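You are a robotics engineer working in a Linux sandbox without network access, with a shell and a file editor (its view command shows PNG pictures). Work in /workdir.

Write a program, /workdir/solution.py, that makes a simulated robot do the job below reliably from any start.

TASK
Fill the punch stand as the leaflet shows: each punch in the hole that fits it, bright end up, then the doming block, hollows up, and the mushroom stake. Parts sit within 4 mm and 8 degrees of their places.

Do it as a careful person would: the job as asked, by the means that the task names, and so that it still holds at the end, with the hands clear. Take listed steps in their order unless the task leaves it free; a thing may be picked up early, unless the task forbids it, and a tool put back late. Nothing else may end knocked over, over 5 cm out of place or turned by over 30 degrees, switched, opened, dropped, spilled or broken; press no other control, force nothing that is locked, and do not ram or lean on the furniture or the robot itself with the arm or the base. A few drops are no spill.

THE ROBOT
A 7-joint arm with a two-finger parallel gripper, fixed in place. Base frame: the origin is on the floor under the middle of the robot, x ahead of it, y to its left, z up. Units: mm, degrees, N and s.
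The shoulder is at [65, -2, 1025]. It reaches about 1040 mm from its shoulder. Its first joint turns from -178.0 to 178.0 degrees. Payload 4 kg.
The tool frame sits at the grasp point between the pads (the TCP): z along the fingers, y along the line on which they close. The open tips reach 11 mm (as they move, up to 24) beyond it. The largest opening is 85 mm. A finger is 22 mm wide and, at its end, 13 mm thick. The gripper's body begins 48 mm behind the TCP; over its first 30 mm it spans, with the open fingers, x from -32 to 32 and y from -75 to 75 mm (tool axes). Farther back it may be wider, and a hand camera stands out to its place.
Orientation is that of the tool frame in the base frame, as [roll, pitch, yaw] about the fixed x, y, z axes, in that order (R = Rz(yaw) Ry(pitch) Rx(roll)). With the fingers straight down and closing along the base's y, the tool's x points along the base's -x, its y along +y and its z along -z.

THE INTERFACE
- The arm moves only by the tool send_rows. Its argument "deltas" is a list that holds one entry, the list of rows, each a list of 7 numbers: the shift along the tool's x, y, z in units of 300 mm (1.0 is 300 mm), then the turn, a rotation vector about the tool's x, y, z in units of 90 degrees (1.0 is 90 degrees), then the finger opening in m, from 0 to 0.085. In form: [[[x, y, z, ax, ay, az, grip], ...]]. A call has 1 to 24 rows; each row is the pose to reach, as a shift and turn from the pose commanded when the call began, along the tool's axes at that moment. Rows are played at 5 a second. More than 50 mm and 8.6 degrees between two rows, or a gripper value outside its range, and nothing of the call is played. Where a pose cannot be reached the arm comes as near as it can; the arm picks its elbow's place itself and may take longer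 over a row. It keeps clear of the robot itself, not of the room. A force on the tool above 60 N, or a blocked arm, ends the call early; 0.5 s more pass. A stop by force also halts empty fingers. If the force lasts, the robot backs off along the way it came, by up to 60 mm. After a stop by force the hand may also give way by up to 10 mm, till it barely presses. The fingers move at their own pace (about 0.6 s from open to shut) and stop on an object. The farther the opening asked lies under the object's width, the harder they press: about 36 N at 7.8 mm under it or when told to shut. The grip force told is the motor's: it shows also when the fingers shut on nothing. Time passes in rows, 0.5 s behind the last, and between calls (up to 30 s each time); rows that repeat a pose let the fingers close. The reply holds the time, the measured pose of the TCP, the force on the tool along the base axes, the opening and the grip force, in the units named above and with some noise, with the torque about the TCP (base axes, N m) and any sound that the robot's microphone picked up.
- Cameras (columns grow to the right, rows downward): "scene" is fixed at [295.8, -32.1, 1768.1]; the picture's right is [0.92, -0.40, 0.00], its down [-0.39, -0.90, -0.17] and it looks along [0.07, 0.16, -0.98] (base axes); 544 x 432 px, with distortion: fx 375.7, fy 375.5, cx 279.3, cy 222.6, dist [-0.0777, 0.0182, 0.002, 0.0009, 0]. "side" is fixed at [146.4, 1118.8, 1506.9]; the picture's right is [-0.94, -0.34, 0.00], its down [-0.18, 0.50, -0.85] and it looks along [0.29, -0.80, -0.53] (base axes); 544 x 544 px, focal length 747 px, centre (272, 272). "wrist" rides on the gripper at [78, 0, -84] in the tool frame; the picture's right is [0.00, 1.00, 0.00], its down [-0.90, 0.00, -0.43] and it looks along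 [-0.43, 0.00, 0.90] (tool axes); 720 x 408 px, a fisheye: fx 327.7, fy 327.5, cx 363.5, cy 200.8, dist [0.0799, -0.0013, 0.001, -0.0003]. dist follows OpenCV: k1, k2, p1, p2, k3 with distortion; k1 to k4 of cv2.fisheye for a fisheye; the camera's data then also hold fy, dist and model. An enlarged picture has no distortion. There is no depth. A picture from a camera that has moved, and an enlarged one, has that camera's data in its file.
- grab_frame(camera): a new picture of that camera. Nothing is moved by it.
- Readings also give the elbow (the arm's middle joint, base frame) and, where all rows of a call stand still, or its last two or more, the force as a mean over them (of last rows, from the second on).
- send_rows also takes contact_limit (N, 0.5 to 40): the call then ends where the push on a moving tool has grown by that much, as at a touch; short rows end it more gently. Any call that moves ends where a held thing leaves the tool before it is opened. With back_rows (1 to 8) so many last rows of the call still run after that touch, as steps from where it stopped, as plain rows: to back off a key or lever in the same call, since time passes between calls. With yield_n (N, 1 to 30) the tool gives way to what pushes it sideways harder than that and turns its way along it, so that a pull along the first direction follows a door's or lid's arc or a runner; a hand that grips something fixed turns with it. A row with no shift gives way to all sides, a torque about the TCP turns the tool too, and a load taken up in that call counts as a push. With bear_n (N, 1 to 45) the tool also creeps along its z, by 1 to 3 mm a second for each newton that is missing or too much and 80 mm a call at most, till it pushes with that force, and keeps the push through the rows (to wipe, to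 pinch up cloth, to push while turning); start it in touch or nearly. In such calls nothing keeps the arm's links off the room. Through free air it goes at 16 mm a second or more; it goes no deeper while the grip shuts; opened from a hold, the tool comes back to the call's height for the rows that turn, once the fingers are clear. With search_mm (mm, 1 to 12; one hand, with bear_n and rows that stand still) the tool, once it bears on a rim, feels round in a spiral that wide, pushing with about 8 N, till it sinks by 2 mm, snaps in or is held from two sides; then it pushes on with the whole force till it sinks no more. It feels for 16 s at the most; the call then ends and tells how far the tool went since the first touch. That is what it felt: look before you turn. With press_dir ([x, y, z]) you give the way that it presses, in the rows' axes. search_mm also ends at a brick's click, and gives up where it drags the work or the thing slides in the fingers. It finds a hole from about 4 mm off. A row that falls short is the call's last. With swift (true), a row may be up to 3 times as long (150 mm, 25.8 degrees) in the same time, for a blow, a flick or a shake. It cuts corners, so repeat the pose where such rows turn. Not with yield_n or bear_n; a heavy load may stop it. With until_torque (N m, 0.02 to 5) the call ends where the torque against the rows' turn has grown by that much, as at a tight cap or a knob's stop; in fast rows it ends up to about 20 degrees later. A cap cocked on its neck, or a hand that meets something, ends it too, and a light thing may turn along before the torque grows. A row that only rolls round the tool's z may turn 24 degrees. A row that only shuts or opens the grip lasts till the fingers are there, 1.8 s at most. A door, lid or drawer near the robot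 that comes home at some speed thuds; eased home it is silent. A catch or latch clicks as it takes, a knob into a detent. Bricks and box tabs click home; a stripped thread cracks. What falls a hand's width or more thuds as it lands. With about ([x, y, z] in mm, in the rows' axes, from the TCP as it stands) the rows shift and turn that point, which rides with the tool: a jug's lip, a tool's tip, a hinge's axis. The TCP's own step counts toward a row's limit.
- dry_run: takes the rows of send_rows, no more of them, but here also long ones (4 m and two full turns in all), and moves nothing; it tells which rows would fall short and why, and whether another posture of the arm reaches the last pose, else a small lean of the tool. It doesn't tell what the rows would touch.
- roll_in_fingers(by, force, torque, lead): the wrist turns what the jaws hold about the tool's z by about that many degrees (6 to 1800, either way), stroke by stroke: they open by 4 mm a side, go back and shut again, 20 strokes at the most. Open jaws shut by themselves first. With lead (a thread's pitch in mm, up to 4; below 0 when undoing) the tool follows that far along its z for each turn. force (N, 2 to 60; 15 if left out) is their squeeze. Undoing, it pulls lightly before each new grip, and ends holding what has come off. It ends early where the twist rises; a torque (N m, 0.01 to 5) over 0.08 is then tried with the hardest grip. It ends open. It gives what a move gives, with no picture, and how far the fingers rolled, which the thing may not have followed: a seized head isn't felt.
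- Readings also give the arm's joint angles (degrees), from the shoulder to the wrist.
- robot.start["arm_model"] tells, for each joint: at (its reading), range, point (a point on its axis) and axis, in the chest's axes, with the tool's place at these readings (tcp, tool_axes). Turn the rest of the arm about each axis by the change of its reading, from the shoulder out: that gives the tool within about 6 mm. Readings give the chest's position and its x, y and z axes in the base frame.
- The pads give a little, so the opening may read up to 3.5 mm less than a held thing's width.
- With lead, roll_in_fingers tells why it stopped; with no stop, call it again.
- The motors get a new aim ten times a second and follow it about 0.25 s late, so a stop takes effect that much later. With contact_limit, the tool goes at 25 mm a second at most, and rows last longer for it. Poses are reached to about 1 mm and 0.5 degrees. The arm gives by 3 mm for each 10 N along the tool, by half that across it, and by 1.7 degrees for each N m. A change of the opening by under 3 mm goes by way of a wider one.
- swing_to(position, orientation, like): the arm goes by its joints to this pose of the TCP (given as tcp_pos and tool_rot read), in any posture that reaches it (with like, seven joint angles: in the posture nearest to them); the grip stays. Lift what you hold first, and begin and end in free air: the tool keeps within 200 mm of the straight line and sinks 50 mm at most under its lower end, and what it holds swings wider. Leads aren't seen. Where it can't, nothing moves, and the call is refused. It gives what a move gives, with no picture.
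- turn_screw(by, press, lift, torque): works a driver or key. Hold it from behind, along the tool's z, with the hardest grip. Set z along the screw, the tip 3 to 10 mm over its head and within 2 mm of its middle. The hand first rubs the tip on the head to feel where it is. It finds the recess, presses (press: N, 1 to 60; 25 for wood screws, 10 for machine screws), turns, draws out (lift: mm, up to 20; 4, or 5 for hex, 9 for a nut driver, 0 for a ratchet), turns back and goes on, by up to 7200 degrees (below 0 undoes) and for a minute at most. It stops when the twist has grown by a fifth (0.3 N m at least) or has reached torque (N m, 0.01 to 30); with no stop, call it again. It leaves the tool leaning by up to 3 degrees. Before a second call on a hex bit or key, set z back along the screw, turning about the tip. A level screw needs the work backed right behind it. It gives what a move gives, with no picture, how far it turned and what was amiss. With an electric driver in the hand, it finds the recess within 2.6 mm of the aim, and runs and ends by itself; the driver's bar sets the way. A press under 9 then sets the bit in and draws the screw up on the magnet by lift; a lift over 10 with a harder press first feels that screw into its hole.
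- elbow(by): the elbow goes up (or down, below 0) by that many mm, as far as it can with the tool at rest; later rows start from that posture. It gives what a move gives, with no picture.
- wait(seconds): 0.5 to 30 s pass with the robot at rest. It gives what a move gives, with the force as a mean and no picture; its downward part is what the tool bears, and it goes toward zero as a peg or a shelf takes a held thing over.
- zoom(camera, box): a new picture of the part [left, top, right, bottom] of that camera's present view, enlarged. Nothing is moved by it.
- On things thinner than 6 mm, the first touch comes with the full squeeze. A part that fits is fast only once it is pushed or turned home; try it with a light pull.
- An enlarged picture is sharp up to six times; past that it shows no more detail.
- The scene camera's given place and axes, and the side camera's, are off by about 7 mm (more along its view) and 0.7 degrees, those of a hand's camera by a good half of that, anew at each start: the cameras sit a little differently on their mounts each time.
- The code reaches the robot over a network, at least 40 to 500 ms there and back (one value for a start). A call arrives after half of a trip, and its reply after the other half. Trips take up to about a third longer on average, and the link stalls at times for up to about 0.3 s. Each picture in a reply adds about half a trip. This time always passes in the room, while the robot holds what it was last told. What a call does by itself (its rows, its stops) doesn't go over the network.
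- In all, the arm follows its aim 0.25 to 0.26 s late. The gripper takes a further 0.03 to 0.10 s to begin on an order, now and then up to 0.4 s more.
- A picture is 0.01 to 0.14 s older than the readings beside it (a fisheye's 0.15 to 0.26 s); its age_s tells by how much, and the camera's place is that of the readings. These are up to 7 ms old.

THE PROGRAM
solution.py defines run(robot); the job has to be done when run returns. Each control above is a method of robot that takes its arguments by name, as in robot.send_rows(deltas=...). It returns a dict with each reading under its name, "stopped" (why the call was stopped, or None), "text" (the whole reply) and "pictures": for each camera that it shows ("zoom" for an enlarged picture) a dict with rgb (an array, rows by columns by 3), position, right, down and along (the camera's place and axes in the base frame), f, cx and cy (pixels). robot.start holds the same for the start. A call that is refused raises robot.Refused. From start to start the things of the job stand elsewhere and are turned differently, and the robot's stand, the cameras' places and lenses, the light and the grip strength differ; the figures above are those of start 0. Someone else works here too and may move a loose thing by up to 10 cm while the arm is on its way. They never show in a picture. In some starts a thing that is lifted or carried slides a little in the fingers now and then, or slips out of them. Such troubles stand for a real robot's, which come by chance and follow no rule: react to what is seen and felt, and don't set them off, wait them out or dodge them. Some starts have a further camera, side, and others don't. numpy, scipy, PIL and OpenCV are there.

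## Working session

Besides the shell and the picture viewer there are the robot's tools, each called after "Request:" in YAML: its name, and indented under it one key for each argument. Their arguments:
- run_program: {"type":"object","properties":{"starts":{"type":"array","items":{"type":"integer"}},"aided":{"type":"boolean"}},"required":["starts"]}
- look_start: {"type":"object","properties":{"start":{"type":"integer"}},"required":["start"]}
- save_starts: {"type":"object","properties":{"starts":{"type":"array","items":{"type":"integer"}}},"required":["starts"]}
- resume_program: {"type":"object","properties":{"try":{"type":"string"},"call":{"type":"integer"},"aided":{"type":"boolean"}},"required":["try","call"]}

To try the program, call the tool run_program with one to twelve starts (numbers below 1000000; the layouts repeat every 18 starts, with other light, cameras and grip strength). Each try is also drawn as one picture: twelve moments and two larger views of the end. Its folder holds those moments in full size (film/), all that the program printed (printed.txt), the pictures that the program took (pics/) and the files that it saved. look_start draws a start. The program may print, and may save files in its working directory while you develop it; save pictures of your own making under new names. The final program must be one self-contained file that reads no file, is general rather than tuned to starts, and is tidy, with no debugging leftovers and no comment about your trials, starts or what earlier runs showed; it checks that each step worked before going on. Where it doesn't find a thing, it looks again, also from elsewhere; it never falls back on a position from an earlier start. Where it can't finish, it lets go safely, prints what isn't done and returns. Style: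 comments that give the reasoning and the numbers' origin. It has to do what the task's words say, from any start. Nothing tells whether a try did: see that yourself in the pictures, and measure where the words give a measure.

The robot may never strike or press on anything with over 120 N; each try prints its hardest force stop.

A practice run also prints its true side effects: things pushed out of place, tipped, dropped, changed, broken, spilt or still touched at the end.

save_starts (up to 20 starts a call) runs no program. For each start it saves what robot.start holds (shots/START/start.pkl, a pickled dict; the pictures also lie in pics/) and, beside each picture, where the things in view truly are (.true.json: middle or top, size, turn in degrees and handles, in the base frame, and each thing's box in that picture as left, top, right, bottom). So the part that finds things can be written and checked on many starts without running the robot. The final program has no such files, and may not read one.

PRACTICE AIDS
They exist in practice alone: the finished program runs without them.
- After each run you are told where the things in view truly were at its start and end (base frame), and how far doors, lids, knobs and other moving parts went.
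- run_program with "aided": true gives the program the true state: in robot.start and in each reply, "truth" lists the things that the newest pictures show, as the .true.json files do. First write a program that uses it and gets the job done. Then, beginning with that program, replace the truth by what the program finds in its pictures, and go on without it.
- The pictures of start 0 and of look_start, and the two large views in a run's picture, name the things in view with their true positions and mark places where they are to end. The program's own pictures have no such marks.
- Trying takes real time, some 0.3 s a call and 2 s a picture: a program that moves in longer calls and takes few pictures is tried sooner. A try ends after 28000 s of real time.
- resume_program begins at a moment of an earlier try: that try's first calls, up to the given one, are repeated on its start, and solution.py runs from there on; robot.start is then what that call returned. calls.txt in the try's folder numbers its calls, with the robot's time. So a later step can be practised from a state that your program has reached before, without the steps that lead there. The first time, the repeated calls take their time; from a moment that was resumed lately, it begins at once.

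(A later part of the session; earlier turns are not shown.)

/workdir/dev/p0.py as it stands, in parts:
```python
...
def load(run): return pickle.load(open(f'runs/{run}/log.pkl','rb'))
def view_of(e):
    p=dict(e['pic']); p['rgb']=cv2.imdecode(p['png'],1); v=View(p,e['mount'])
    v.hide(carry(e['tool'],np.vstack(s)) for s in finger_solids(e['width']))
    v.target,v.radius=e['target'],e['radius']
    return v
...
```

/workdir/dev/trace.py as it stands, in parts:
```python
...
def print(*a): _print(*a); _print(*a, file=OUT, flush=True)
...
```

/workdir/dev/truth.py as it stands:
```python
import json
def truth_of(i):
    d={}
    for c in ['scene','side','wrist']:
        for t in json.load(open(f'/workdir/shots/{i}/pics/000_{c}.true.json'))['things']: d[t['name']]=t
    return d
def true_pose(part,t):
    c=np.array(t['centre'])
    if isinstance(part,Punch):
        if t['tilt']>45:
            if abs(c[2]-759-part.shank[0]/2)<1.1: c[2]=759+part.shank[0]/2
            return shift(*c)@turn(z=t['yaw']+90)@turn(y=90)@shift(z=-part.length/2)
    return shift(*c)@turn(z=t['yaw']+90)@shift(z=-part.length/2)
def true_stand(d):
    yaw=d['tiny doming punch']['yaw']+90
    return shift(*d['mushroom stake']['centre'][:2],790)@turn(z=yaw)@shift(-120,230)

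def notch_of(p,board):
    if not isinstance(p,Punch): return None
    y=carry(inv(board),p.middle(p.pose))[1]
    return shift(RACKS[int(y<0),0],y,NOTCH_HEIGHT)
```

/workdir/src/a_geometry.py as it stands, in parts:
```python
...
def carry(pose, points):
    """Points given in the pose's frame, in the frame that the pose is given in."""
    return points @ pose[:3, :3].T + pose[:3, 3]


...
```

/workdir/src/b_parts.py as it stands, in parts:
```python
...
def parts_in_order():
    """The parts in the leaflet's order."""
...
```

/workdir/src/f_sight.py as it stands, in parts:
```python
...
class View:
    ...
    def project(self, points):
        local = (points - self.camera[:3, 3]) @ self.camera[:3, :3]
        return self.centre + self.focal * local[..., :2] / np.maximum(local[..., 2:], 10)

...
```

Request:
run_program:
  starts: [0,3,4,8,10,11,12,13,15,16]
  aided: true

```text
start 0: the program ran to its end; ended at 9135 s after 3898 calls; force stops 0; side effects: ps slim planisher was dropped, not set down; ps medium doming was dropped, not set down; ps stake was dropped, not set down; picture: runs/028_start0/film.png
truly, at the start (base frame, mm): medium doming punch middle [457.0, 427.0, 767.0], turned -90.0 degrees; narrow liner middle [445.0, 381.0, 763.0], turned 90.0 degrees; broad planisher middle [452.0, 333.0, 763.0], turned -90.0 degrees; tiny doming punch middle [453.0, 284.0, 764.0], turned -90.0 degrees; wide liner middle [452.0, -81.0, 765.0], turned -90.0 degrees; big doming punch middle [439.0, -131.0, 769.0], turned 90.0 degrees; slim planisher middle [450.0, -177.0, 762.0], turned -90.0 degrees; small doming punch middle [439.0, -226.0, 765.0], turned 90.0 degrees; doming block middle [653.0, 399.0, 758.0], turned -82.0 degrees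; mushroom stake middle [597.0, -128.0, 791.0], turned -90.0 degrees
truly, at the end (base frame, mm): medium doming punch middle [576.0, 532.0, 738.0], turned -118.0 degrees; narrow liner middle [478.0, 193.0, 806.0], turned -90.0 degrees; broad planisher middle [453.0, 333.0, 763.0], turned -88.0 degrees; tiny doming punch middle [524.0, 187.0, 806.0], turned -89.0 degrees; wide liner middle [478.0, 142.0, 809.0], turned 90.0 degrees; big doming punch middle [525.0, 17.0, 813.0], turned -41.0 degrees; slim planisher middle [453.0, 359.0, 766.0], turned -79.0 degrees; small doming punch middle [525.0, 134.0, 808.0], turned -114.0 degrees; doming block middle [428.0, 155.0, 793.0], turned -90.0 degrees; mushroom stake middle [428.0, 47.0, 806.0], turned 0.0 degrees; punch stand middle [477.0, 102.0, 767.0], turned -90.0 degrees; green work board middle [502.0, 102.0, 749.0], turned -90.0 degrees; leaflet middle [822.0, 90.0, 863.0], turned -90.0 degrees

doming block: it slipped out of the fingers
mushroom stake: it slipped out of the fingers
mushroom stake: it slipped out of the fingers
medium doming punch: the fingers did not get hold of it
medium doming punch: it cannot be found
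medium doming punch: it cannot be found
broad planisher: the fingers did not get hold of it
broad planisher: the fingers did not get hold of it
broad planisher: the fingers did not get hold of it
broad planisher: the fingers did not get hold of it
broad planisher: the fingers did not get hold of it
broad planisher: the fingers did not get hold of it
broad planisher: the fingers did not get hold of it
broad planisher: the fingers did not get hold of it
broad planisher: the fingers did not get hold of it
broad planisher: the fingers did not get hold of it
broad planisher: the fingers did not get hold of it
broad planisher: the fingers did not get hold of it
broad planisher: the fingers did not get hold of it
broad planisher: the fingers did not get hold of it
broad planisher: the fingers did not get hold of it
broad planisher: the fingers did not get hold of it
broad planisher: the fingers did not get hold of it
broad planisher: the fingers did not get hold of it
broad planisher: the fingers did not get hold of it
broad planisher: the fingers did not get hold of it
medium doming punch: it cannot be found
medium doming punch: it cannot be found
broad planisher: the fingers did not get hold of it
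broad planisher: the fingers did not get hold of it
broad planisher: the fingers did not get hold of it
broad planisher: the fingers did not get hold of it
broad planisher: the fingers did not get hold of it
broad planisher: the fingers did not get hold of it
broad planisher: the fingers did not get hold of it
broad planisher: the fingers did not get hold of it
broad planisher: the fingers did not get hold of it
broad planisher: the fingers did not get hold of it
broad planisher: the fingers did not get hold of it
broad planisher: the fingers did not get hold of it
broad planisher: the fingers did not get hold of it
broad planisher: the fingers did not get hold of it
broad planisher: the fingers did not get hold of it
broad planisher: the fingers did not get hold of it
broad planisher: the fingers did not get hold of it
broad planisher: the fingers did not get hold of it
broad planisher: the fingers did not get hold of it
broad planisher: the fingers did not get hold of it
Not in place: medium doming punch, slim planisher, broad planisher

start 3: the program ran to its end; ended at 1604 s after 737 calls; force stops 0; side effects: none; picture: runs/028_start3/film.png
truly, at the start (base frame, mm): medium doming punch middle [457.0, 378.0, 767.0], turned -90.0 degrees; narrow liner middle [444.0, 331.0, 763.0], turned 90.0 degrees; broad planisher middle [452.0, 283.0, 763.0], turned -90.0 degrees; tiny doming punch middle [453.0, 234.0, 764.0], turned -90.0 degrees; wide liner middle [452.0, -131.0, 765.0], turned -90.0 degrees; big doming punch middle [439.0, -181.0, 769.0], turned 90.0 degrees; slim planisher middle [450.0, -227.0, 762.0], turned -90.0 degrees; small doming punch middle [439.0, -276.0, 765.0], turned 90.0 degrees; doming block middle [348.0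, 334.0, 758.0], turned 166.0 degrees; mushroom stake middle [597.0, -178.0, 791.0], turned -90.0 degrees
truly, at the end (base frame, mm): medium doming punch middle [524.0, 27.0, 810.0], turned -29.0 degrees; narrow liner middle [478.0, 142.0, 806.0], turned -90.0 degrees; broad planisher middle [478.0, -22.0, 809.0], turned -90.0 degrees; tiny doming punch middle [524.0, 138.0, 806.0], turned -139.0 degrees; wide liner middle [478.0, 93.0, 809.0], turned -89.0 degrees; big doming punch middle [525.0, -33.0, 813.0], turned -41.0 degrees; slim planisher middle [477.0, 38.0, 806.0], turned -90.0 degrees; small doming punch middle [524.0, 84.0, 808.0], turned -40.0 degrees; doming block middle [427.0, 105.0, 793.0], turned -90.0 degrees; mushroom stake middle [428.0, -3.0, 806.0], turned -92.0 degrees; punch stand middle [477.0, 52.0, 767.0], turned -90.0 degrees; green work board middle [502.0, 52.0, 749.0], turned -90.0 degrees; leaflet middle [819.0, 32.0, 863.0], turned -92.0 degrees
medium doming punch: it slipped out of the fingers
big doming punch: it slipped out of the fingers
wide liner: it slipped out of the fingers
slim planisher: it slipped out of the fingers
broad planisher: it slipped out of the fingers
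mushroom stake: it slipped out of the fingers
The stand is filled.

start 4: the program ran to its end; ended at 1484 s after 748 calls; force stops 0; side effects: none; picture: runs/028_start4/film.png
truly, at the start (base frame, mm): medium doming punch middle [357.0, 628.0, 767.0], turned -90.0 degrees; narrow liner middle [344.0, 581.0, 763.0], turned 90.0 degrees; broad planisher middle [352.0, 533.0, 763.0], turned -90.0 degrees; tiny doming punch middle [353.0, 484.0, 764.0], turned -90.0 degrees; wide liner middle [352.0, 119.0, 765.0], turned -90.0 degrees; big doming punch middle [339.0, 69.0, 769.0], turned 90.0 degrees; slim planisher middle [349.0, 23.0, 762.0], turned -90.0 degrees; small doming punch middle [339.0, -26.0, 765.0], turned 90.0 degrees; doming block middle [555.0, 588.0, 758.0], turned 72.0 degrees; mushroom stake middle [497.0, 72.0, 791.0], turned -90.0 degrees; punch stand middle [377.0, 302.0, 767.0], turned -90.0 degrees; green work board middle [402.0, 302.0, 749.0], turned -90.0 degrees; leaflet middle [717.0, 336.0, 863.0], turned -93.0 degrees
truly, at the end (base frame, mm): medium doming punch middle [424.0, 278.0, 810.0], turned 41.0 degrees; narrow liner middle [377.0, 392.0, 806.0], turned -90.0 degrees; broad planisher middle [378.0, 227.0, 809.0], turned -90.0 degrees; tiny doming punch middle [424.0, 387.0, 806.0], turned 36.0 degrees; wide liner middle [378.0, 342.0, 809.0], turned -90.0 degrees; big doming punch middle [424.0, 217.0, 813.0], turned -44.0 degrees; slim planisher middle [378.0, 287.0, 806.0], turned -90.0 degrees; small doming punch middle [424.0, 335.0, 808.0], turned 31.0 degrees; doming block middle [327.0, 355.0, 793.0], turned -90.0 degrees; mushroom stake middle [328.0, 247.0, 806.0], turned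 0.0 degrees; punch stand middle [377.0, 302.0, 767.0], turned -90.0 degrees; green work board middle [402.0, 302.0, 749.0], turned -90.0 degrees; leaflet middle [717.0, 336.0, 863.0], turned -93.0 degrees
tiny doming punch: it slipped out of the fingers
small doming punch: it slipped out of the fingers
small doming punch: the fingers did not get hold of it
small doming punch: it slipped out of the fingers
medium doming punch: it slipped out of the fingers
big doming punch: it slipped out of the fingers
wide liner: it slipped out of the fingers
slim planisher: it slipped out of the fingers
doming block: it slipped out of the fingers
mushroom stake: it slipped out of the fingers
The stand is filled.

start 8: the program ran to its end; ended at 3929 s after 1844 calls; force stops 0; side effects: none; picture: runs/028_start8/film.png
truly, at the start (base frame, mm): medium doming punch middle [607.0, 427.0, 767.0], turned -90.0 degrees; narrow liner middle [595.0, 381.0, 763.0], turned 90.0 degrees; broad planisher middle [602.0, 333.0, 763.0], turned -90.0 degrees; tiny doming punch middle [603.0, 284.0, 764.0], turned -90.0 degrees; wide liner middle [602.0, -81.0, 765.0], turned -90.0 degrees; big doming punch middle [589.0, -131.0, 769.0], turned 90.0 degrees; slim planisher middle [600.0, -177.0, 762.0], turned -90.0 degrees; small doming punch middle [589.0, -226.0, 765.0], turned 90.0 degrees; doming block middle [758.0, 372.0, 758.0], turned 9.0 degrees; mushroom stake middle [747.0, -128.0, 791.0], turned -90.0 degrees; punch stand middle [627.0, 102.0, 767.0], turned -90.0 degrees; green work board middle [652.0, 102.0, 749.0], turned -90.0 degrees
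truly, at the end (base frame, mm): medium doming punch middle [672.0, 77.0, 810.0], turned 0.0 degrees; narrow liner middle [626.0, 193.0, 806.0], turned -90.0 degrees; broad planisher middle [626.0, 27.0, 809.0], turned -90.0 degrees; tiny doming punch middle [673.0, 187.0, 806.0], turned -140.0 degrees; wide liner middle [607.0, -38.0, 751.0], turned 91.0 degrees; big doming punch middle [672.0, 16.0, 813.0], turned -43.0 degrees; slim planisher middle [626.0, 88.0, 806.0], turned 90.0 degrees; small doming punch middle [673.0, 133.0, 808.0], turned -20.0 degrees; doming block middle [577.0, 155.0, 793.0], turned -90.0 degrees; mushroom stake middle [576.0, 47.0, 806.0], turned -94.0 degrees; punch stand middle [625.0, 102.0, 767.0], turned -90.0 degrees; green work board middle [651.0, 102.0, 749.0], turned -90.0 degrees
small doming punch: it slipped out of the fingers
narrow liner: it slipped out of the fingers
narrow liner: the fingers met something
narrow liner: the fingers met something
wide liner: it slipped out of the fingers
slim planisher: it slipped out of the fingers
broad planisher: it slipped out of the fingers
broad planisher: it slipped out of the fingers
doming block: it slipped out of the fingers
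mushroom stake: it slipped out of the fingers
mushroom stake: it slipped out of the fingers
Not in place: wide liner

start 10: the program ran to its end; ended at 1621 s after 821 calls; force stops 0; side effects: none; picture: runs/028_start10/film.png
truly, at the start (base frame, mm): medium doming punch middle [304.0, 555.0, 767.0], turned -45.0 degrees; narrow liner middle [328.0, 513.0, 763.0], turned 135.0 degrees; broad planisher middle [367.0, 484.0, 763.0], turned -45.0 degrees; tiny doming punch middle [402.0, 450.0, 764.0], turned -45.0 degrees; wide liner middle [660.0, 192.0, 765.0], turned -45.0 degrees; big doming punch middle [686.0, 147.0, 769.0], turned 135.0 degrees; slim planisher middle [726.0, 122.0, 762.0], turned -45.0 degrees; small doming punch middle [753.0, 79.0, 765.0], turned 135.0 degrees; doming block middle [502.0, 615.0, 758.0], turned 158.0 degrees; mushroom stake middle [795.0, 261.0, 791.0], turned -45.0 degrees
truly, at the end (base frame, mm): medium doming punch middle [599.0, 355.0, 810.0], turned -14.0 degrees; narrow liner middle [485.0, 404.0, 806.0], turned -45.0 degrees; broad planisher middle [601.0, 287.0, 809.0], turned -44.0 degrees; tiny doming punch middle [521.0, 433.0, 806.0], turned -69.0 degrees; wide liner middle [520.0, 368.0, 809.0], turned -45.0 degrees; big doming punch middle [642.0, 312.0, 813.0], turned -16.0 degrees; slim planisher middle [559.0, 329.0, 806.0], turned -45.0 degrees; small doming punch middle [559.0, 395.0, 808.0], turned 26.0 degrees; doming block middle [477.0, 341.0, 793.0], turned -45.0 degrees; mushroom stake middle [553.0, 265.0, 806.0], turned -45.0 degrees; punch stand middle [548.0, 339.0, 767.0], turned -45.0 degrees; green work board middle [566.0, 356.0, 749.0], turned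 -45.0 degrees; leaflet middle [803.0, 557.0, 863.0], turned -43.0 degrees
tiny doming punch: it slipped out of the fingers
small doming punch: it slipped out of the fingers
medium doming punch: it slipped out of the fingers
narrow liner: it slipped out of the fingers
wide liner: it slipped out of the fingers
slim planisher: it slipped out of the fingers
doming block: it slipped out of the fingers
mushroom stake: it slipped out of the fingers
The stand is filled.

start 11: the program ran to its end; ended at 1451 s after 756 calls; force stops 0; side effects: none; picture: runs/028_start11/film.png
truly, at the start (base frame, mm): medium doming punch middle [457.0, 577.0, 767.0], turned -90.0 degrees; narrow liner middle [445.0, 531.0, 763.0], turned 90.0 degrees; broad planisher middle [452.0, 483.0, 763.0], turned -90.0 degrees; tiny doming punch middle [453.0, 434.0, 764.0], turned -90.0 degrees; wide liner middle [452.0, 69.0, 765.0], turned -90.0 degrees; big doming punch middle [439.0, 19.0, 769.0], turned 90.0 degrees; slim planisher middle [450.0, -27.0, 762.0], turned -90.0 degrees; small doming punch middle [439.0, -76.0, 765.0], turned 90.0 degrees; doming block middle [551.0, 444.0, 758.0], turned 138.0 degrees; mushroom stake middle [597.0, 22.0, 791.0], turned -90.0 degrees; punch stand middle [477.0, 252.0, 767.0], turned -90.0 degrees
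truly, at the end (base frame, mm): medium doming punch middle [524.0, 228.0, 810.0], turned 42.0 degrees; narrow liner middle [478.0, 343.0, 806.0], turned 90.0 degrees; broad planisher middle [478.0, 177.0, 809.0], turned -90.0 degrees; tiny doming punch middle [524.0, 337.0, 806.0], turned -119.0 degrees; wide liner middle [478.0, 292.0, 809.0], turned 90.0 degrees; big doming punch middle [524.0, 167.0, 813.0], turned -44.0 degrees; slim planisher middle [477.0, 238.0, 806.0], turned -90.0 degrees; small doming punch middle [523.0, 284.0, 808.0], turned 109.0 degrees; doming block middle [427.0, 305.0, 793.0], turned -90.0 degrees; mushroom stake middle [428.0, 197.0, 806.0], turned 91.0 degrees; punch stand middle [477.0, 252.0, 767.0], turned -90.0 degrees; green work board middle [502.0, 252.0, 749.0], turned -90.0 degrees; leaflet middle [828.0, 244.0, 863.0], turned -89.0 degrees
small doming punch: it slipped out of the fingers
narrow liner: it slipped out of the fingers
wide liner: it slipped out of the fingers
slim planisher: it slipped out of the fingers
broad planisher: it slipped out of the fingers
doming block: it slipped out of the fingers
mushroom stake: it slipped out of the fingers
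The stand is filled.

start 12: the program ran to its end; ended at 1922 s after 900 calls; force stops 0; side effects: ps stake was dropped, not set down; ps die was dropped, not set down; ps slim planisher was dropped, not set down; picture: runs/028_start12/film.png
truly, at the start (base frame, mm): medium doming punch middle [557.0, 428.0, 767.0], turned -90.0 degrees; narrow liner middle [544.0, 381.0, 763.0], turned 90.0 degrees; broad planisher middle [552.0, 333.0, 763.0], turned -90.0 degrees; tiny doming punch middle [553.0, 284.0, 764.0], turned -90.0 degrees; wide liner middle [552.0, -81.0, 765.0], turned -90.0 degrees; big doming punch middle [539.0, -131.0, 769.0], turned 90.0 degrees; slim planisher middle [550.0, -177.0, 762.0], turned -90.0 degrees; small doming punch middle [539.0, -226.0, 765.0], turned 90.0 degrees; doming block middle [658.0, 341.0, 758.0], turned -20.0 degrees; mushroom stake middle [697.0, -128.0, 791.0], turned -90.0 degrees; punch stand middle [577.0, 102.0, 767.0], turned -90.0 degrees; green work board middle [602.0, 102.0, 749.0], turned -90.0 degrees
truly, at the end (base frame, mm): medium doming punch middle [624.0, 77.0, 810.0], turned 2.0 degrees; narrow liner middle [577.0, 192.0, 806.0], turned -90.0 degrees; broad planisher middle [578.0, 27.0, 809.0], turned -90.0 degrees; tiny doming punch middle [624.0, 187.0, 806.0], turned -140.0 degrees; wide liner middle [578.0, 142.0, 809.0], turned -90.0 degrees; big doming punch middle [624.0, 17.0, 813.0], turned -41.0 degrees; slim planisher middle [578.0, 87.0, 806.0], turned 90.0 degrees; small doming punch middle [624.0, 134.0, 808.0], turned -35.0 degrees; doming block middle [528.0, 155.0, 793.0], turned -90.0 degrees; mushroom stake middle [528.0, 48.0, 806.0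], turned -90.0 degrees; punch stand middle [577.0, 102.0, 767.0], turned -90.0 degrees; green work board middle [602.0, 102.0, 749.0], turned -90.0 degrees; leaflet middle [900.0, 91.0, 863.0], turned -90.0 degrees
small doming punch: it slipped out of the fingers
big doming punch: it slipped out of the fingers
big doming punch: the fingers met something
big doming punch: the fingers met something
big doming punch: the fingers met something
big doming punch: the fingers met something
big doming punch: it does not come free
big doming punch: the fingers met something
big doming punch: it does not come free
big doming punch: the fingers met something
narrow liner: it slipped out of the fingers
wide liner: it does not seem to lie as it did
slim planisher: it slipped out of the fingers
broad planisher: it slipped out of the fingers
doming block: it slipped out of the fingers
mushroom stake: it slipped out of the fingers
The stand is filled.

start 13: the program ran to its end; ended at 1726 s after 766 calls; force stops 0; side effects: none; picture: runs/028_start13/film.png
truly, at the start (base frame, mm): medium doming punch middle [407.0, 528.0, 767.0], turned -90.0 degrees; narrow liner middle [394.0, 481.0, 763.0], turned 90.0 degrees; broad planisher middle [402.0, 433.0, 763.0], turned -90.0 degrees; tiny doming punch middle [403.0, 384.0, 764.0], turned -90.0 degrees; wide liner middle [402.0, 19.0, 765.0], turned -90.0 degrees; big doming punch middle [389.0, -31.0, 769.0], turned 90.0 degrees; slim planisher middle [400.0, -77.0, 762.0], turned -90.0 degrees; small doming punch middle [389.0, -126.0, 765.0], turned 90.0 degrees; doming block middle [459.0, 599.0, 743.0], turned 5.0 degrees; mushroom stake middle [547.0, -28.0, 791.0], turned -90.0 degrees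; punch stand middle [427.0, 202.0, 767.0], turned -90.0 degrees; green work board middle [452.0, 202.0, 749.0], turned -90.0 degrees
truly, at the end (base frame, mm): medium doming punch middle [474.0, 177.0, 810.0], turned 42.0 degrees; narrow liner middle [428.0, 292.0, 806.0], turned -93.0 degrees; broad planisher middle [428.0, 127.0, 809.0], turned -90.0 degrees; tiny doming punch middle [424.0, 355.0, 751.0], turned -105.0 degrees; wide liner middle [428.0, 242.0, 809.0], turned 90.0 degrees; big doming punch middle [474.0, 117.0, 813.0], turned -21.0 degrees; slim planisher middle [428.0, 187.0, 806.0], turned -90.0 degrees; small doming punch middle [474.0, 234.0, 808.0], turned 67.0 degrees; doming block middle [378.0, 255.0, 793.0], turned -90.0 degrees; mushroom stake middle [378.0, 147.0, 806.0], turned -3.0 degrees; punch stand middle [427.0, 202.0, 767.0], turned -90.0 degrees; green work board middle [452.0, 202.0, 749.0], turned -90.0 degrees; leaflet middle [760.0, 212.0, 863.0], turned -88.0 degrees
tiny doming punch: it slipped out of the fingers
tiny doming punch: the arm cannot take it anywhere from where it is
tiny doming punch: the arm cannot take it anywhere from where it is
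small doming punch: it slipped out of the fingers
narrow liner: it slipped out of the fingers
wide liner: it slipped out of the fingers
broad planisher: it slipped out of the fingers
tiny doming punch: the arm cannot take it anywhere from where it is
tiny doming punch: the arm cannot take it anywhere from where it is
tiny doming punch: the arm cannot take it anywhere from where it is
tiny doming punch: the arm cannot take it anywhere from where it is
tiny doming punch: the arm cannot take it anywhere from where it is
tiny doming punch: the arm cannot take it anywhere from where it is
mushroom stake: it slipped out of the fingers
tiny doming punch: the arm cannot take it anywhere from where it is
tiny doming punch: the arm cannot take it anywhere from where it is
tiny doming punch: the arm cannot take it anywhere from where it is
tiny doming punch: the arm cannot take it anywhere from where it is
Not in place: tiny doming punch

start 15: the program ran to its end; ended at 2697 s after 1012 calls; force stops 0; side effects: ps stake on the floor; picture: runs/028_start15/film.png
truly, at the start (base frame, mm): medium doming punch middle [457.0, 428.0, 767.0], turned -90.0 degrees; narrow liner middle [444.0, 381.0, 763.0], turned 90.0 degrees; broad planisher middle [452.0, 333.0, 763.0], turned -90.0 degrees; tiny doming punch middle [453.0, 284.0, 764.0], turned -90.0 degrees; wide liner middle [452.0, -81.0, 765.0], turned -90.0 degrees; big doming punch middle [439.0, -131.0, 769.0], turned 90.0 degrees; slim planisher middle [450.0, -177.0, 762.0], turned -90.0 degrees; small doming punch middle [439.0, -226.0, 765.0], turned 90.0 degrees; doming block middle [537.0, 273.0, 758.0], turned 3.0 degrees; mushroom stake middle [597.0, -128.0, 791.0], turned -90.0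 degrees; punch stand middle [477.0, 102.0, 767.0], turned -90.0 degrees; green work board middle [502.0, 102.0, 749.0], turned -90.0 degrees; leaflet middle [810.0, 15.0, 863.0], turned -89.0 degrees
truly, at the end (base frame, mm): medium doming punch middle [524.0, 78.0, 810.0], turned 1.0 degrees; narrow liner middle [478.0, 193.0, 806.0], turned -90.0 degrees; broad planisher middle [477.0, 27.0, 809.0], turned -90.0 degrees; tiny doming punch middle [524.0, 187.0, 806.0], turned 155.0 degrees; wide liner middle [478.0, 142.0, 809.0], turned -90.0 degrees; big doming punch middle [523.0, 17.0, 813.0], turned -42.0 degrees; slim planisher middle [478.0, 87.0, 806.0], turned -90.0 degrees; small doming punch middle [524.0, 134.0, 808.0], turned -21.0 degrees; doming block middle [428.0, 155.0, 793.0], turned -90.0 degrees; mushroom stake middle [192.0, 71.0, 62.0], turned 60.0 degrees; punch stand middle [477.0, 102.0, 767.0], turned -90.0 degrees; green work board middle [502.0, 102.0, 749.0], turned -90.0 degrees; leaflet middle [810.0, 15.0, 863.0], turned -89.0 degrees
tiny doming punch: it slipped out of the fingers
medium doming punch: it slipped out of the fingers
big doming punch: it slipped out of the fingers
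wide liner: it slipped out of the fingers
broad planisher: it slipped out of the fingers
doming block: it slipped out of the fingers
mushroom stake: it slipped out of the fingers
mushroom stake: it cannot be found
mushroom stake: it cannot be found
mushroom stake: it cannot be found
mushroom stake: it cannot be found
mushroom stake: it cannot be found
mushroom stake: it cannot be found
Not in place: mushroom stake

start 16: the program ran to its end; ended at 2458 s after 1084 calls; force stops 0; side effects: none; picture: runs/028_start16/film.png
truly, at the start (base frame, mm): medium doming punch middle [507.0, 378.0, 767.0], turned -90.0 degrees; narrow liner middle [494.0, 331.0, 763.0], turned 90.0 degrees; broad planisher middle [502.0, 283.0, 763.0], turned -90.0 degrees; tiny doming punch middle [503.0, 234.0, 764.0], turned -90.0 degrees; wide liner middle [502.0, -131.0, 765.0], turned -90.0 degrees; big doming punch middle [489.0, -181.0, 769.0], turned 90.0 degrees; slim planisher middle [500.0, -227.0, 762.0], turned -90.0 degrees; small doming punch middle [489.0, -276.0, 765.0], turned 90.0 degrees; doming block middle [720.0, 343.0, 758.0], turned -94.0 degrees; mushroom stake middle [647.0, -178.0, 791.0], turned -90.0 degrees; punch stand middle [527.0, 52.0, 767.0], turned -90.0 degrees; green work board middle [552.0, 52.0, 749.0], turned -90.0 degrees; leaflet middle [870.0, 15.0, 863.0], turned -93.0 degrees
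truly, at the end (base frame, mm): medium doming punch middle [571.0, 60.0, 836.0], turned -1.0 degrees; narrow liner middle [528.0, 142.0, 806.0], turned -90.0 degrees; broad planisher middle [528.0, -23.0, 809.0], turned -90.0 degrees; tiny doming punch middle [574.0, 137.0, 806.0], turned -139.0 degrees; wide liner middle [528.0, 92.0, 809.0], turned -90.0 degrees; big doming punch middle [575.0, -33.0, 813.0], turned -111.0 degrees; slim planisher middle [528.0, 37.0, 806.0], turned -90.0 degrees; small doming punch middle [574.0, 84.0, 808.0], turned -41.0 degrees; doming block middle [478.0, 104.0, 793.0], turned -91.0 degrees; mushroom stake middle [478.0, -3.0, 806.0], turned -91.0 degrees; punch stand middle [527.0, 52.0, 767.0], turned -90.0 degrees; green work board middle [552.0, 52.0, 749.0], turned -90.0 degrees; leaflet middle [870.0, 15.0, 863.0], turned -93.0 degrees
tiny doming punch: it slipped out of the fingers
medium doming punch: it slipped out of the fingers
medium doming punch: it cannot be found
medium doming punch: it cannot be found
big doming punch: it slipped out of the fingers
wide liner: it slipped out of the fingers
wide liner: it does not seem to lie as it did
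slim planisher: it slipped out of the fingers
medium doming punch: it cannot be found
medium doming punch: it cannot be found
medium doming punch: it cannot be found
medium doming punch: it cannot be found
medium doming punch: it cannot be found
medium doming punch: it cannot be found
doming block: it slipped out of the fingers
medium doming punch: it cannot be found
medium doming punch: it cannot be found
medium doming punch: it cannot be found
medium doming punch: it cannot be found
Not in place: medium doming punch
```

```bash
cd /workdir; cp bak/final_c.py solution.py; f(){ grep -v "stop send\|lowered True\|stand ok\|bench\|grasp #\|sound\|NOT FOUND\|recognise" runs/028_start$1/trace.txt | awk "/INJECT $2/{f=1} f" | cut -c1-200 | head -$3; }; echo == 0; f 0 medium 22; echo; f 0 slim 26; echo == 8; f 8 wide 24; echo == 13; f 13 tiny 8
```

```text
== 0
 484.4 INJECT medium doming punch at [464.4 384.8 891.4] board [-36.7 282.6 146.9] axis [ 1.   0.2 -0. ] sure False err [  7
 487.8   ! Slip send_rows it slipped out of the fingers since 484.4 [462.6, 380.0, 905.4] [ 27.  50. -10.  61. -14.  82. -15.] [] 
medium doming punch: it slipped out of the fingers
medium doming punch: it cannot be found
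medium doming punch: it cannot be found
1321.6 PLAN big doming punch seat (0, 72, False, False) tip [12.6 40.5] cost 0.0 short 0.0 [ -1.  24.  32. 133. 114. -23.  91.] [-34.  56.   7. 115.  99. -79.  -8.] 0 s
1334.2   confirm #117 ok 0.95 93 [-0.5  0.1  0.5] [ 0.1  0.  -0.2] err [-0.   0.4 -0.8] tilt 90 yaw 90.0
1344.1   lifted w 19.6 of 20 [0.3 0.  0.4] [-0.  -0.2  0. ]
1373.4   confirm #119 ok 0.95 68 [ 0.7 -0.9  0.4] [ 0.1 -0.1 -0. ] err [-0.9 -0.5 -0.4] tilt 0 yaw -41.0
1373.4 PLAN narrow liner seat (0, 35, False, False) tip [-1.  34.3] cost 1.1 short 2.0 [ 74.  50.  -8. 118.  93.  59.  15.] [  29.   27.  -14.  133.  103.   29. -139.] 1 s
1392.4   confirm #120 ok 0.97 37 [ 0.4 -0.5 -0. ] [-0.3 -0.1  0.1] err [-0.5 -0.9  0.3] tilt 90 yaw 90.0
1401.2   lifted w 8.7 of 9 [-0.1 -0.  -0.4] [ 0. -0. -0.]
1434.0   confirm #123 ok 0.82 22 [ 0.9 -0.2 -0. ] [ 0.1 -0.6  0.2] err [-0.9 -0.7  0. ] tilt 0 yaw -90.0
1434.0 PLAN wide liner REST (0, 90, False, 32) tip [ 0. 43.] cost 1.7 short 0.0 [ -5.  27.  10. 112.  -7.  41.  19.] [ -21.   46.    6.   85.   -5.   49. -107.] 21 s
1471.2   confirm #124 ok 0.98 116 [ 0.9 -0.6 -0. ] [ 0.2 -0.4  0. ] err [0.2 0.4 0.1] tilt 90 yaw -90.0
1481.2   lifted w 12.7 of 13 [-0.7  0.  -1. ] [ 0.  -0.1 -0. ]
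1492.1 INJECT wide liner at [ 550.  -214.2  788.8] board [  47.5 -316.6   44.2] axis [-0.7 -0.8 -0. ] sure False er
1495.5   ! Slip send_rows it slipped out of the fingers since 1492.1 [551.4, -211.9, 814.2] [ -18.   44.    8.   86.   -8.   50. -101.] [] 
wide liner: it slipped out of the fingers
          wide liner [(191, 0.9, 113), (191, 0.9, 113)] at [ 550.2 -213.8  751.5] board [  47.7 -316.2    6.9] axis [-0.7 -0.8  0. ] sure True err [0.2 0.2 0.5] tilt 90 yaw 139.0
1510.9 PLAN wide liner seat (0, 26, True, False) tip [-5.9 34.8] cost 2.8 short 0.0 [-72.  68. -20.  83. -45.  66. 142.] [  4.  25. -31. 130.  81.  26.  75.] 1 s
1543.7   confirm #127 NO 0.03 -68 [-0.1 -0.3 -0. ] [0.1 0.1 0. ] err [-68.8 -17.8   0.5] tilt 90 yaw 140.0

== 8
 660.8 INJECT wide liner at [609.2 -55.2 860.6] board [ -43.4 -157.1  116.5] axis [ 1.  -0.   0.2] sure False err [
 663.8   ! Slip send_rows it slipped out of the fingers since 660.8 [606.3, -55.5, 878.1] [-0. 46. 11. 70. -9. 72. 12.] [] 
wide liner: it slipped out of the fingers
          wide liner [(234, 0.96, 143), (234, 0.96, 143)] at [607.4 -37.5 750.7] board [ -45.1 -139.4    6.6] axis [1. 0. 0.] sure True err [ 0.4  0.5 -0.3] tilt 90 yaw 91.0
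 724.4 DRAG at [607.4 -37.5 750.7] board [ -45.1 -139.4    6.6] axis [1. 0. 0.] sure True err [ 0.4  0.5 -0.3] tilt 90 yaw 91.0 by [-63.   -1.3  -0. ]
 744.2  dragged [-62.8  -2.2  -5.3] F [0.4, -0.2, 0.2]
          wide liner [(171, 0.92, 75), (171, 0.92, 75)] at [607.5 -37.4 750.9] board [ -45.1 -139.3    6.8] axis [1. 0. 0.] sure True err [ 0.5  0.6 -0.1] tilt 90 yaw 91.0
 761.5 DRAG at [607.5 -37.4 750.9] board [ -45.1 -139.3    6.8] axis [1. 0. 0.] sure True err [ 0.5  0.6 -0.1] tilt 90 yaw 91.0 by [-63.   -1.2  -0. ]
 784.3  dragged [-64.6  -1.2  -5.8] F [0.5, 0.3, 0.1]
          wide liner [(175, 0.94, 76), (175, 0.94, 76)] at [607.6 -37.5 750.3] board [ -45.  -139.4    6.2] axis [1. 0. 0.] sure True err [ 0.6  0.5 -0.7] tilt 90 yaw 91.0
 801.4 DRAG at [607.6 -37.5 750.3] board [ -45.  -139.4    6.2] axis [1. 0. 0.] sure True err [ 0.6  0.5 -0.7] tilt 90 yaw 91.0 by [-63.   -1.3  -0. ]
 822.7  dragged [-63.1  -1.8  -4.2] F [0.6, 0.9, 0.2]
          wide liner [(175, 0.93, 76), (175, 0.93, 76)] at [607.6 -37.3 751.1] board [ -45.  -139.2    7. ] axis [1. 0. 0.] sure True err [0.6 0.7 0.1] tilt 90 yaw 91.0
 840.1 DRAG at [607.6 -37.3 751.1] board [ -45.  -139.2    7. ] axis [1. 0. 0.] sure True err [0.6 0.7 0.1] tilt 90 yaw 91.0 by [-63.   -1.1  -0. ]
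 862.7  dragged [-62.8  -1.2  -6.1] F [0.1, -0.2, -0.4]
          wide liner [(176, 0.94, 76), (175, 0.94, 76)] at [607.6 -37.4 751.4] board [ -45.  -139.3    7.3] axis [1. 0. 0.] sure True err [0.6 0.6 0.4] tilt 90 yaw 91.0
 879.6 DRAG at [607.6 -37.4 751.4] board [ -45.  -139.3    7.3] axis [1. 0. 0.] sure True err [0.6 0.6 0.4] tilt 90 yaw 91.0 by [-63.   -1.2  -0. ]
 902.9  dragged [-63.2  -1.3  -5.9] F [-1.0, 0.4, -0.5]
          wide liner [(174, 0.93, 76), (174, 0.93, 76)] at [607.5 -37.5 750.7] board [ -45.  -139.4    6.7] axis [1. 0. 0.] sure True err [ 0.5  0.5 -0.3] tilt 90 yaw 91.0
 920.1 DRAG at [607.5 -37.5 750.7] board [ -45.  -139.4    6.7] axis [1. 0. 0.] sure True err [ 0.5  0.5 -0.3] tilt 90 yaw 91.0 by [-63.   -1.3  -0. ]
 942.3  dragged [-63.7  -1.3  -5.4] F [-0.5, -0.7, -0.1]
          wide liner [(176, 0.94, 76), (176, 0.94, 76)] at [607.4 -37.4 751. ] board [ -45.2 -139.3    6.9] axis [1. 0. 0.] sure True err [ 0.4  0.6 -0. ] tilt 90 yaw 91.0
 959.4 DRAG at [607.4 -37.4 751. ] board [ -45.2 -139.3    6.9] axis [1. 0. 0.] sure True err [ 0.4  0.6 -0. ] tilt 90 yaw 91.0 by [-63.   -1.3  -0. ]
 982.5  dragged [-63.6  -2.3  -5.1] F [0.5, -0.1, 0.2]
== 13
 224.3 INJECT tiny doming punch at [423.3 358.2 862.6] board [-27.8 156.1 117.2] axis [ 0.9 -0.2  0.3] sure False err [ 20
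 227.7   ! Slip send_rows it slipped out of the fingers since 224.3 [419.0, 362.1, 876.2] [ 52.  44.   6.  75.   2.  72. -61.] [] 
tiny doming punch: it slipped out of the fingers
          tiny doming  [(118, 0.91, 96), (118, 0.91, 95)] at [423.5 354.7 751.2] board [-27.6 152.5   5.8] axis [ 1.  -0.3  0. ] sure True err [-0.5 -0.3  0.2] tilt 89 yaw -105.0
tiny doming punch: the arm cannot take it anywhere from where it is
          tiny doming  [(130, 0.92, 113), (130, 0.92, 113)] at [424.1 354.4 751.4] board [-27.  152.2   6. ] axis [ 1.  -0.3  0. ] sure True err [ 0.1 -0.6  0.4] tilt 89 yaw -105.0
tiny doming punch: the arm cannot take it anywhere from where it is
 312.1 PLAN small doming punch seat (0, 72, True, False) tip [ 9.6 34.5] cost 1.4 short 6.0 [-82.  53. -84. 138.  84.  48. -58.] [-25.  75. -43.  77. -20.  75. -53.] 0 s
```

```bash
cd /workdir; cat > dev/m1.py <<'E'
exec(open('dev/p0.py').read())
ims=[]
for a in sys.argv[1:]:
    run,k,t0=a.split(':'); L=load(run); name=parts_in_order()[int(k)].name; t0=float(t0)
    c=next(np.array(t['centre']) for e in L if e['t']>t0 for t in e['truth'] or [] if t['name']==name)
    n=next(i for i,e in enumerate(L) if e['t']>t0 and 'target' in e and e['tag']=='inspect' and L[i+1]['tag']=='inspect' and np.allclose(e['target'],L[i+1]['target']) and norm(e['target'][:2]-c[:2])<110)
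    print(run,name,n,L[n]['t'],[t for t in L[n]['truth'] if t['name']==name], carry(inv(L[-1]['board']),c))
    col=[]
    for i in (n,n+1):
        v=view_of(L[i]); im=np.ascontiguousarray(v.image[...,::-1].clip(0,255).astype(np.uint8)); p=v.project(c); r=int(85*v.focal/norm(v.camera[:3,3]-c))
        col.append(cv2.resize(cv2.getRectSubPix(im,(2*r,2*r),(float(p[0]),float(p[1]))),(320,320)))
    ims.append(np.vstack(col))
cv2.imwrite('/tmp/m.png',np.hstack(ims))
E
for s in 0 8 12 13 16; do grep INJECT runs/028_start$s/trace.txt | cut -c1-30 | tr '\n' ';'; echo; done
```

```text
 190.4 INJECT tiny doming punc; 372.9 INJECT small doming pun; 484.4 INJECT medium doming pu;1492.1 INJECT wide liner at [ ;6387.4 INJECT doming block at ;6477.1 INJECT mushroom stake a;
 233.7 INJECT small doming pun; 477.7 INJECT narrow liner at ; 660.8 INJECT wide liner at [6;1057.2 INJECT slim planisher a;1269.4 INJECT broad planisher ;2725.2 INJECT doming block at ;2931.7 INJECT mushroom stake a;
 240.6 INJECT small doming pun; 467.4 INJECT big doming punch; 930.1 INJECT narrow liner at ;1245.3 INJECT slim planisher a;1515.4 INJECT broad planisher ;1726.0 INJECT doming block at ;1823.2 INJECT mushroom stake a;
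 224.3 INJECT tiny doming punc; 341.6 INJECT small doming pun; 660.7 INJECT narrow liner at ; 773.5 INJECT wide liner at [4;1167.6 INJECT broad planisher ;1509.8 INJECT mushroom stake a;
 190.7 INJECT tiny doming punc; 371.4 INJECT medium doming pu;1259.3 INJECT big doming punch;1513.6 INJECT wide liner at [ ;1748.6 INJECT slim planisher a;2182.3 INJECT doming block at ;
```

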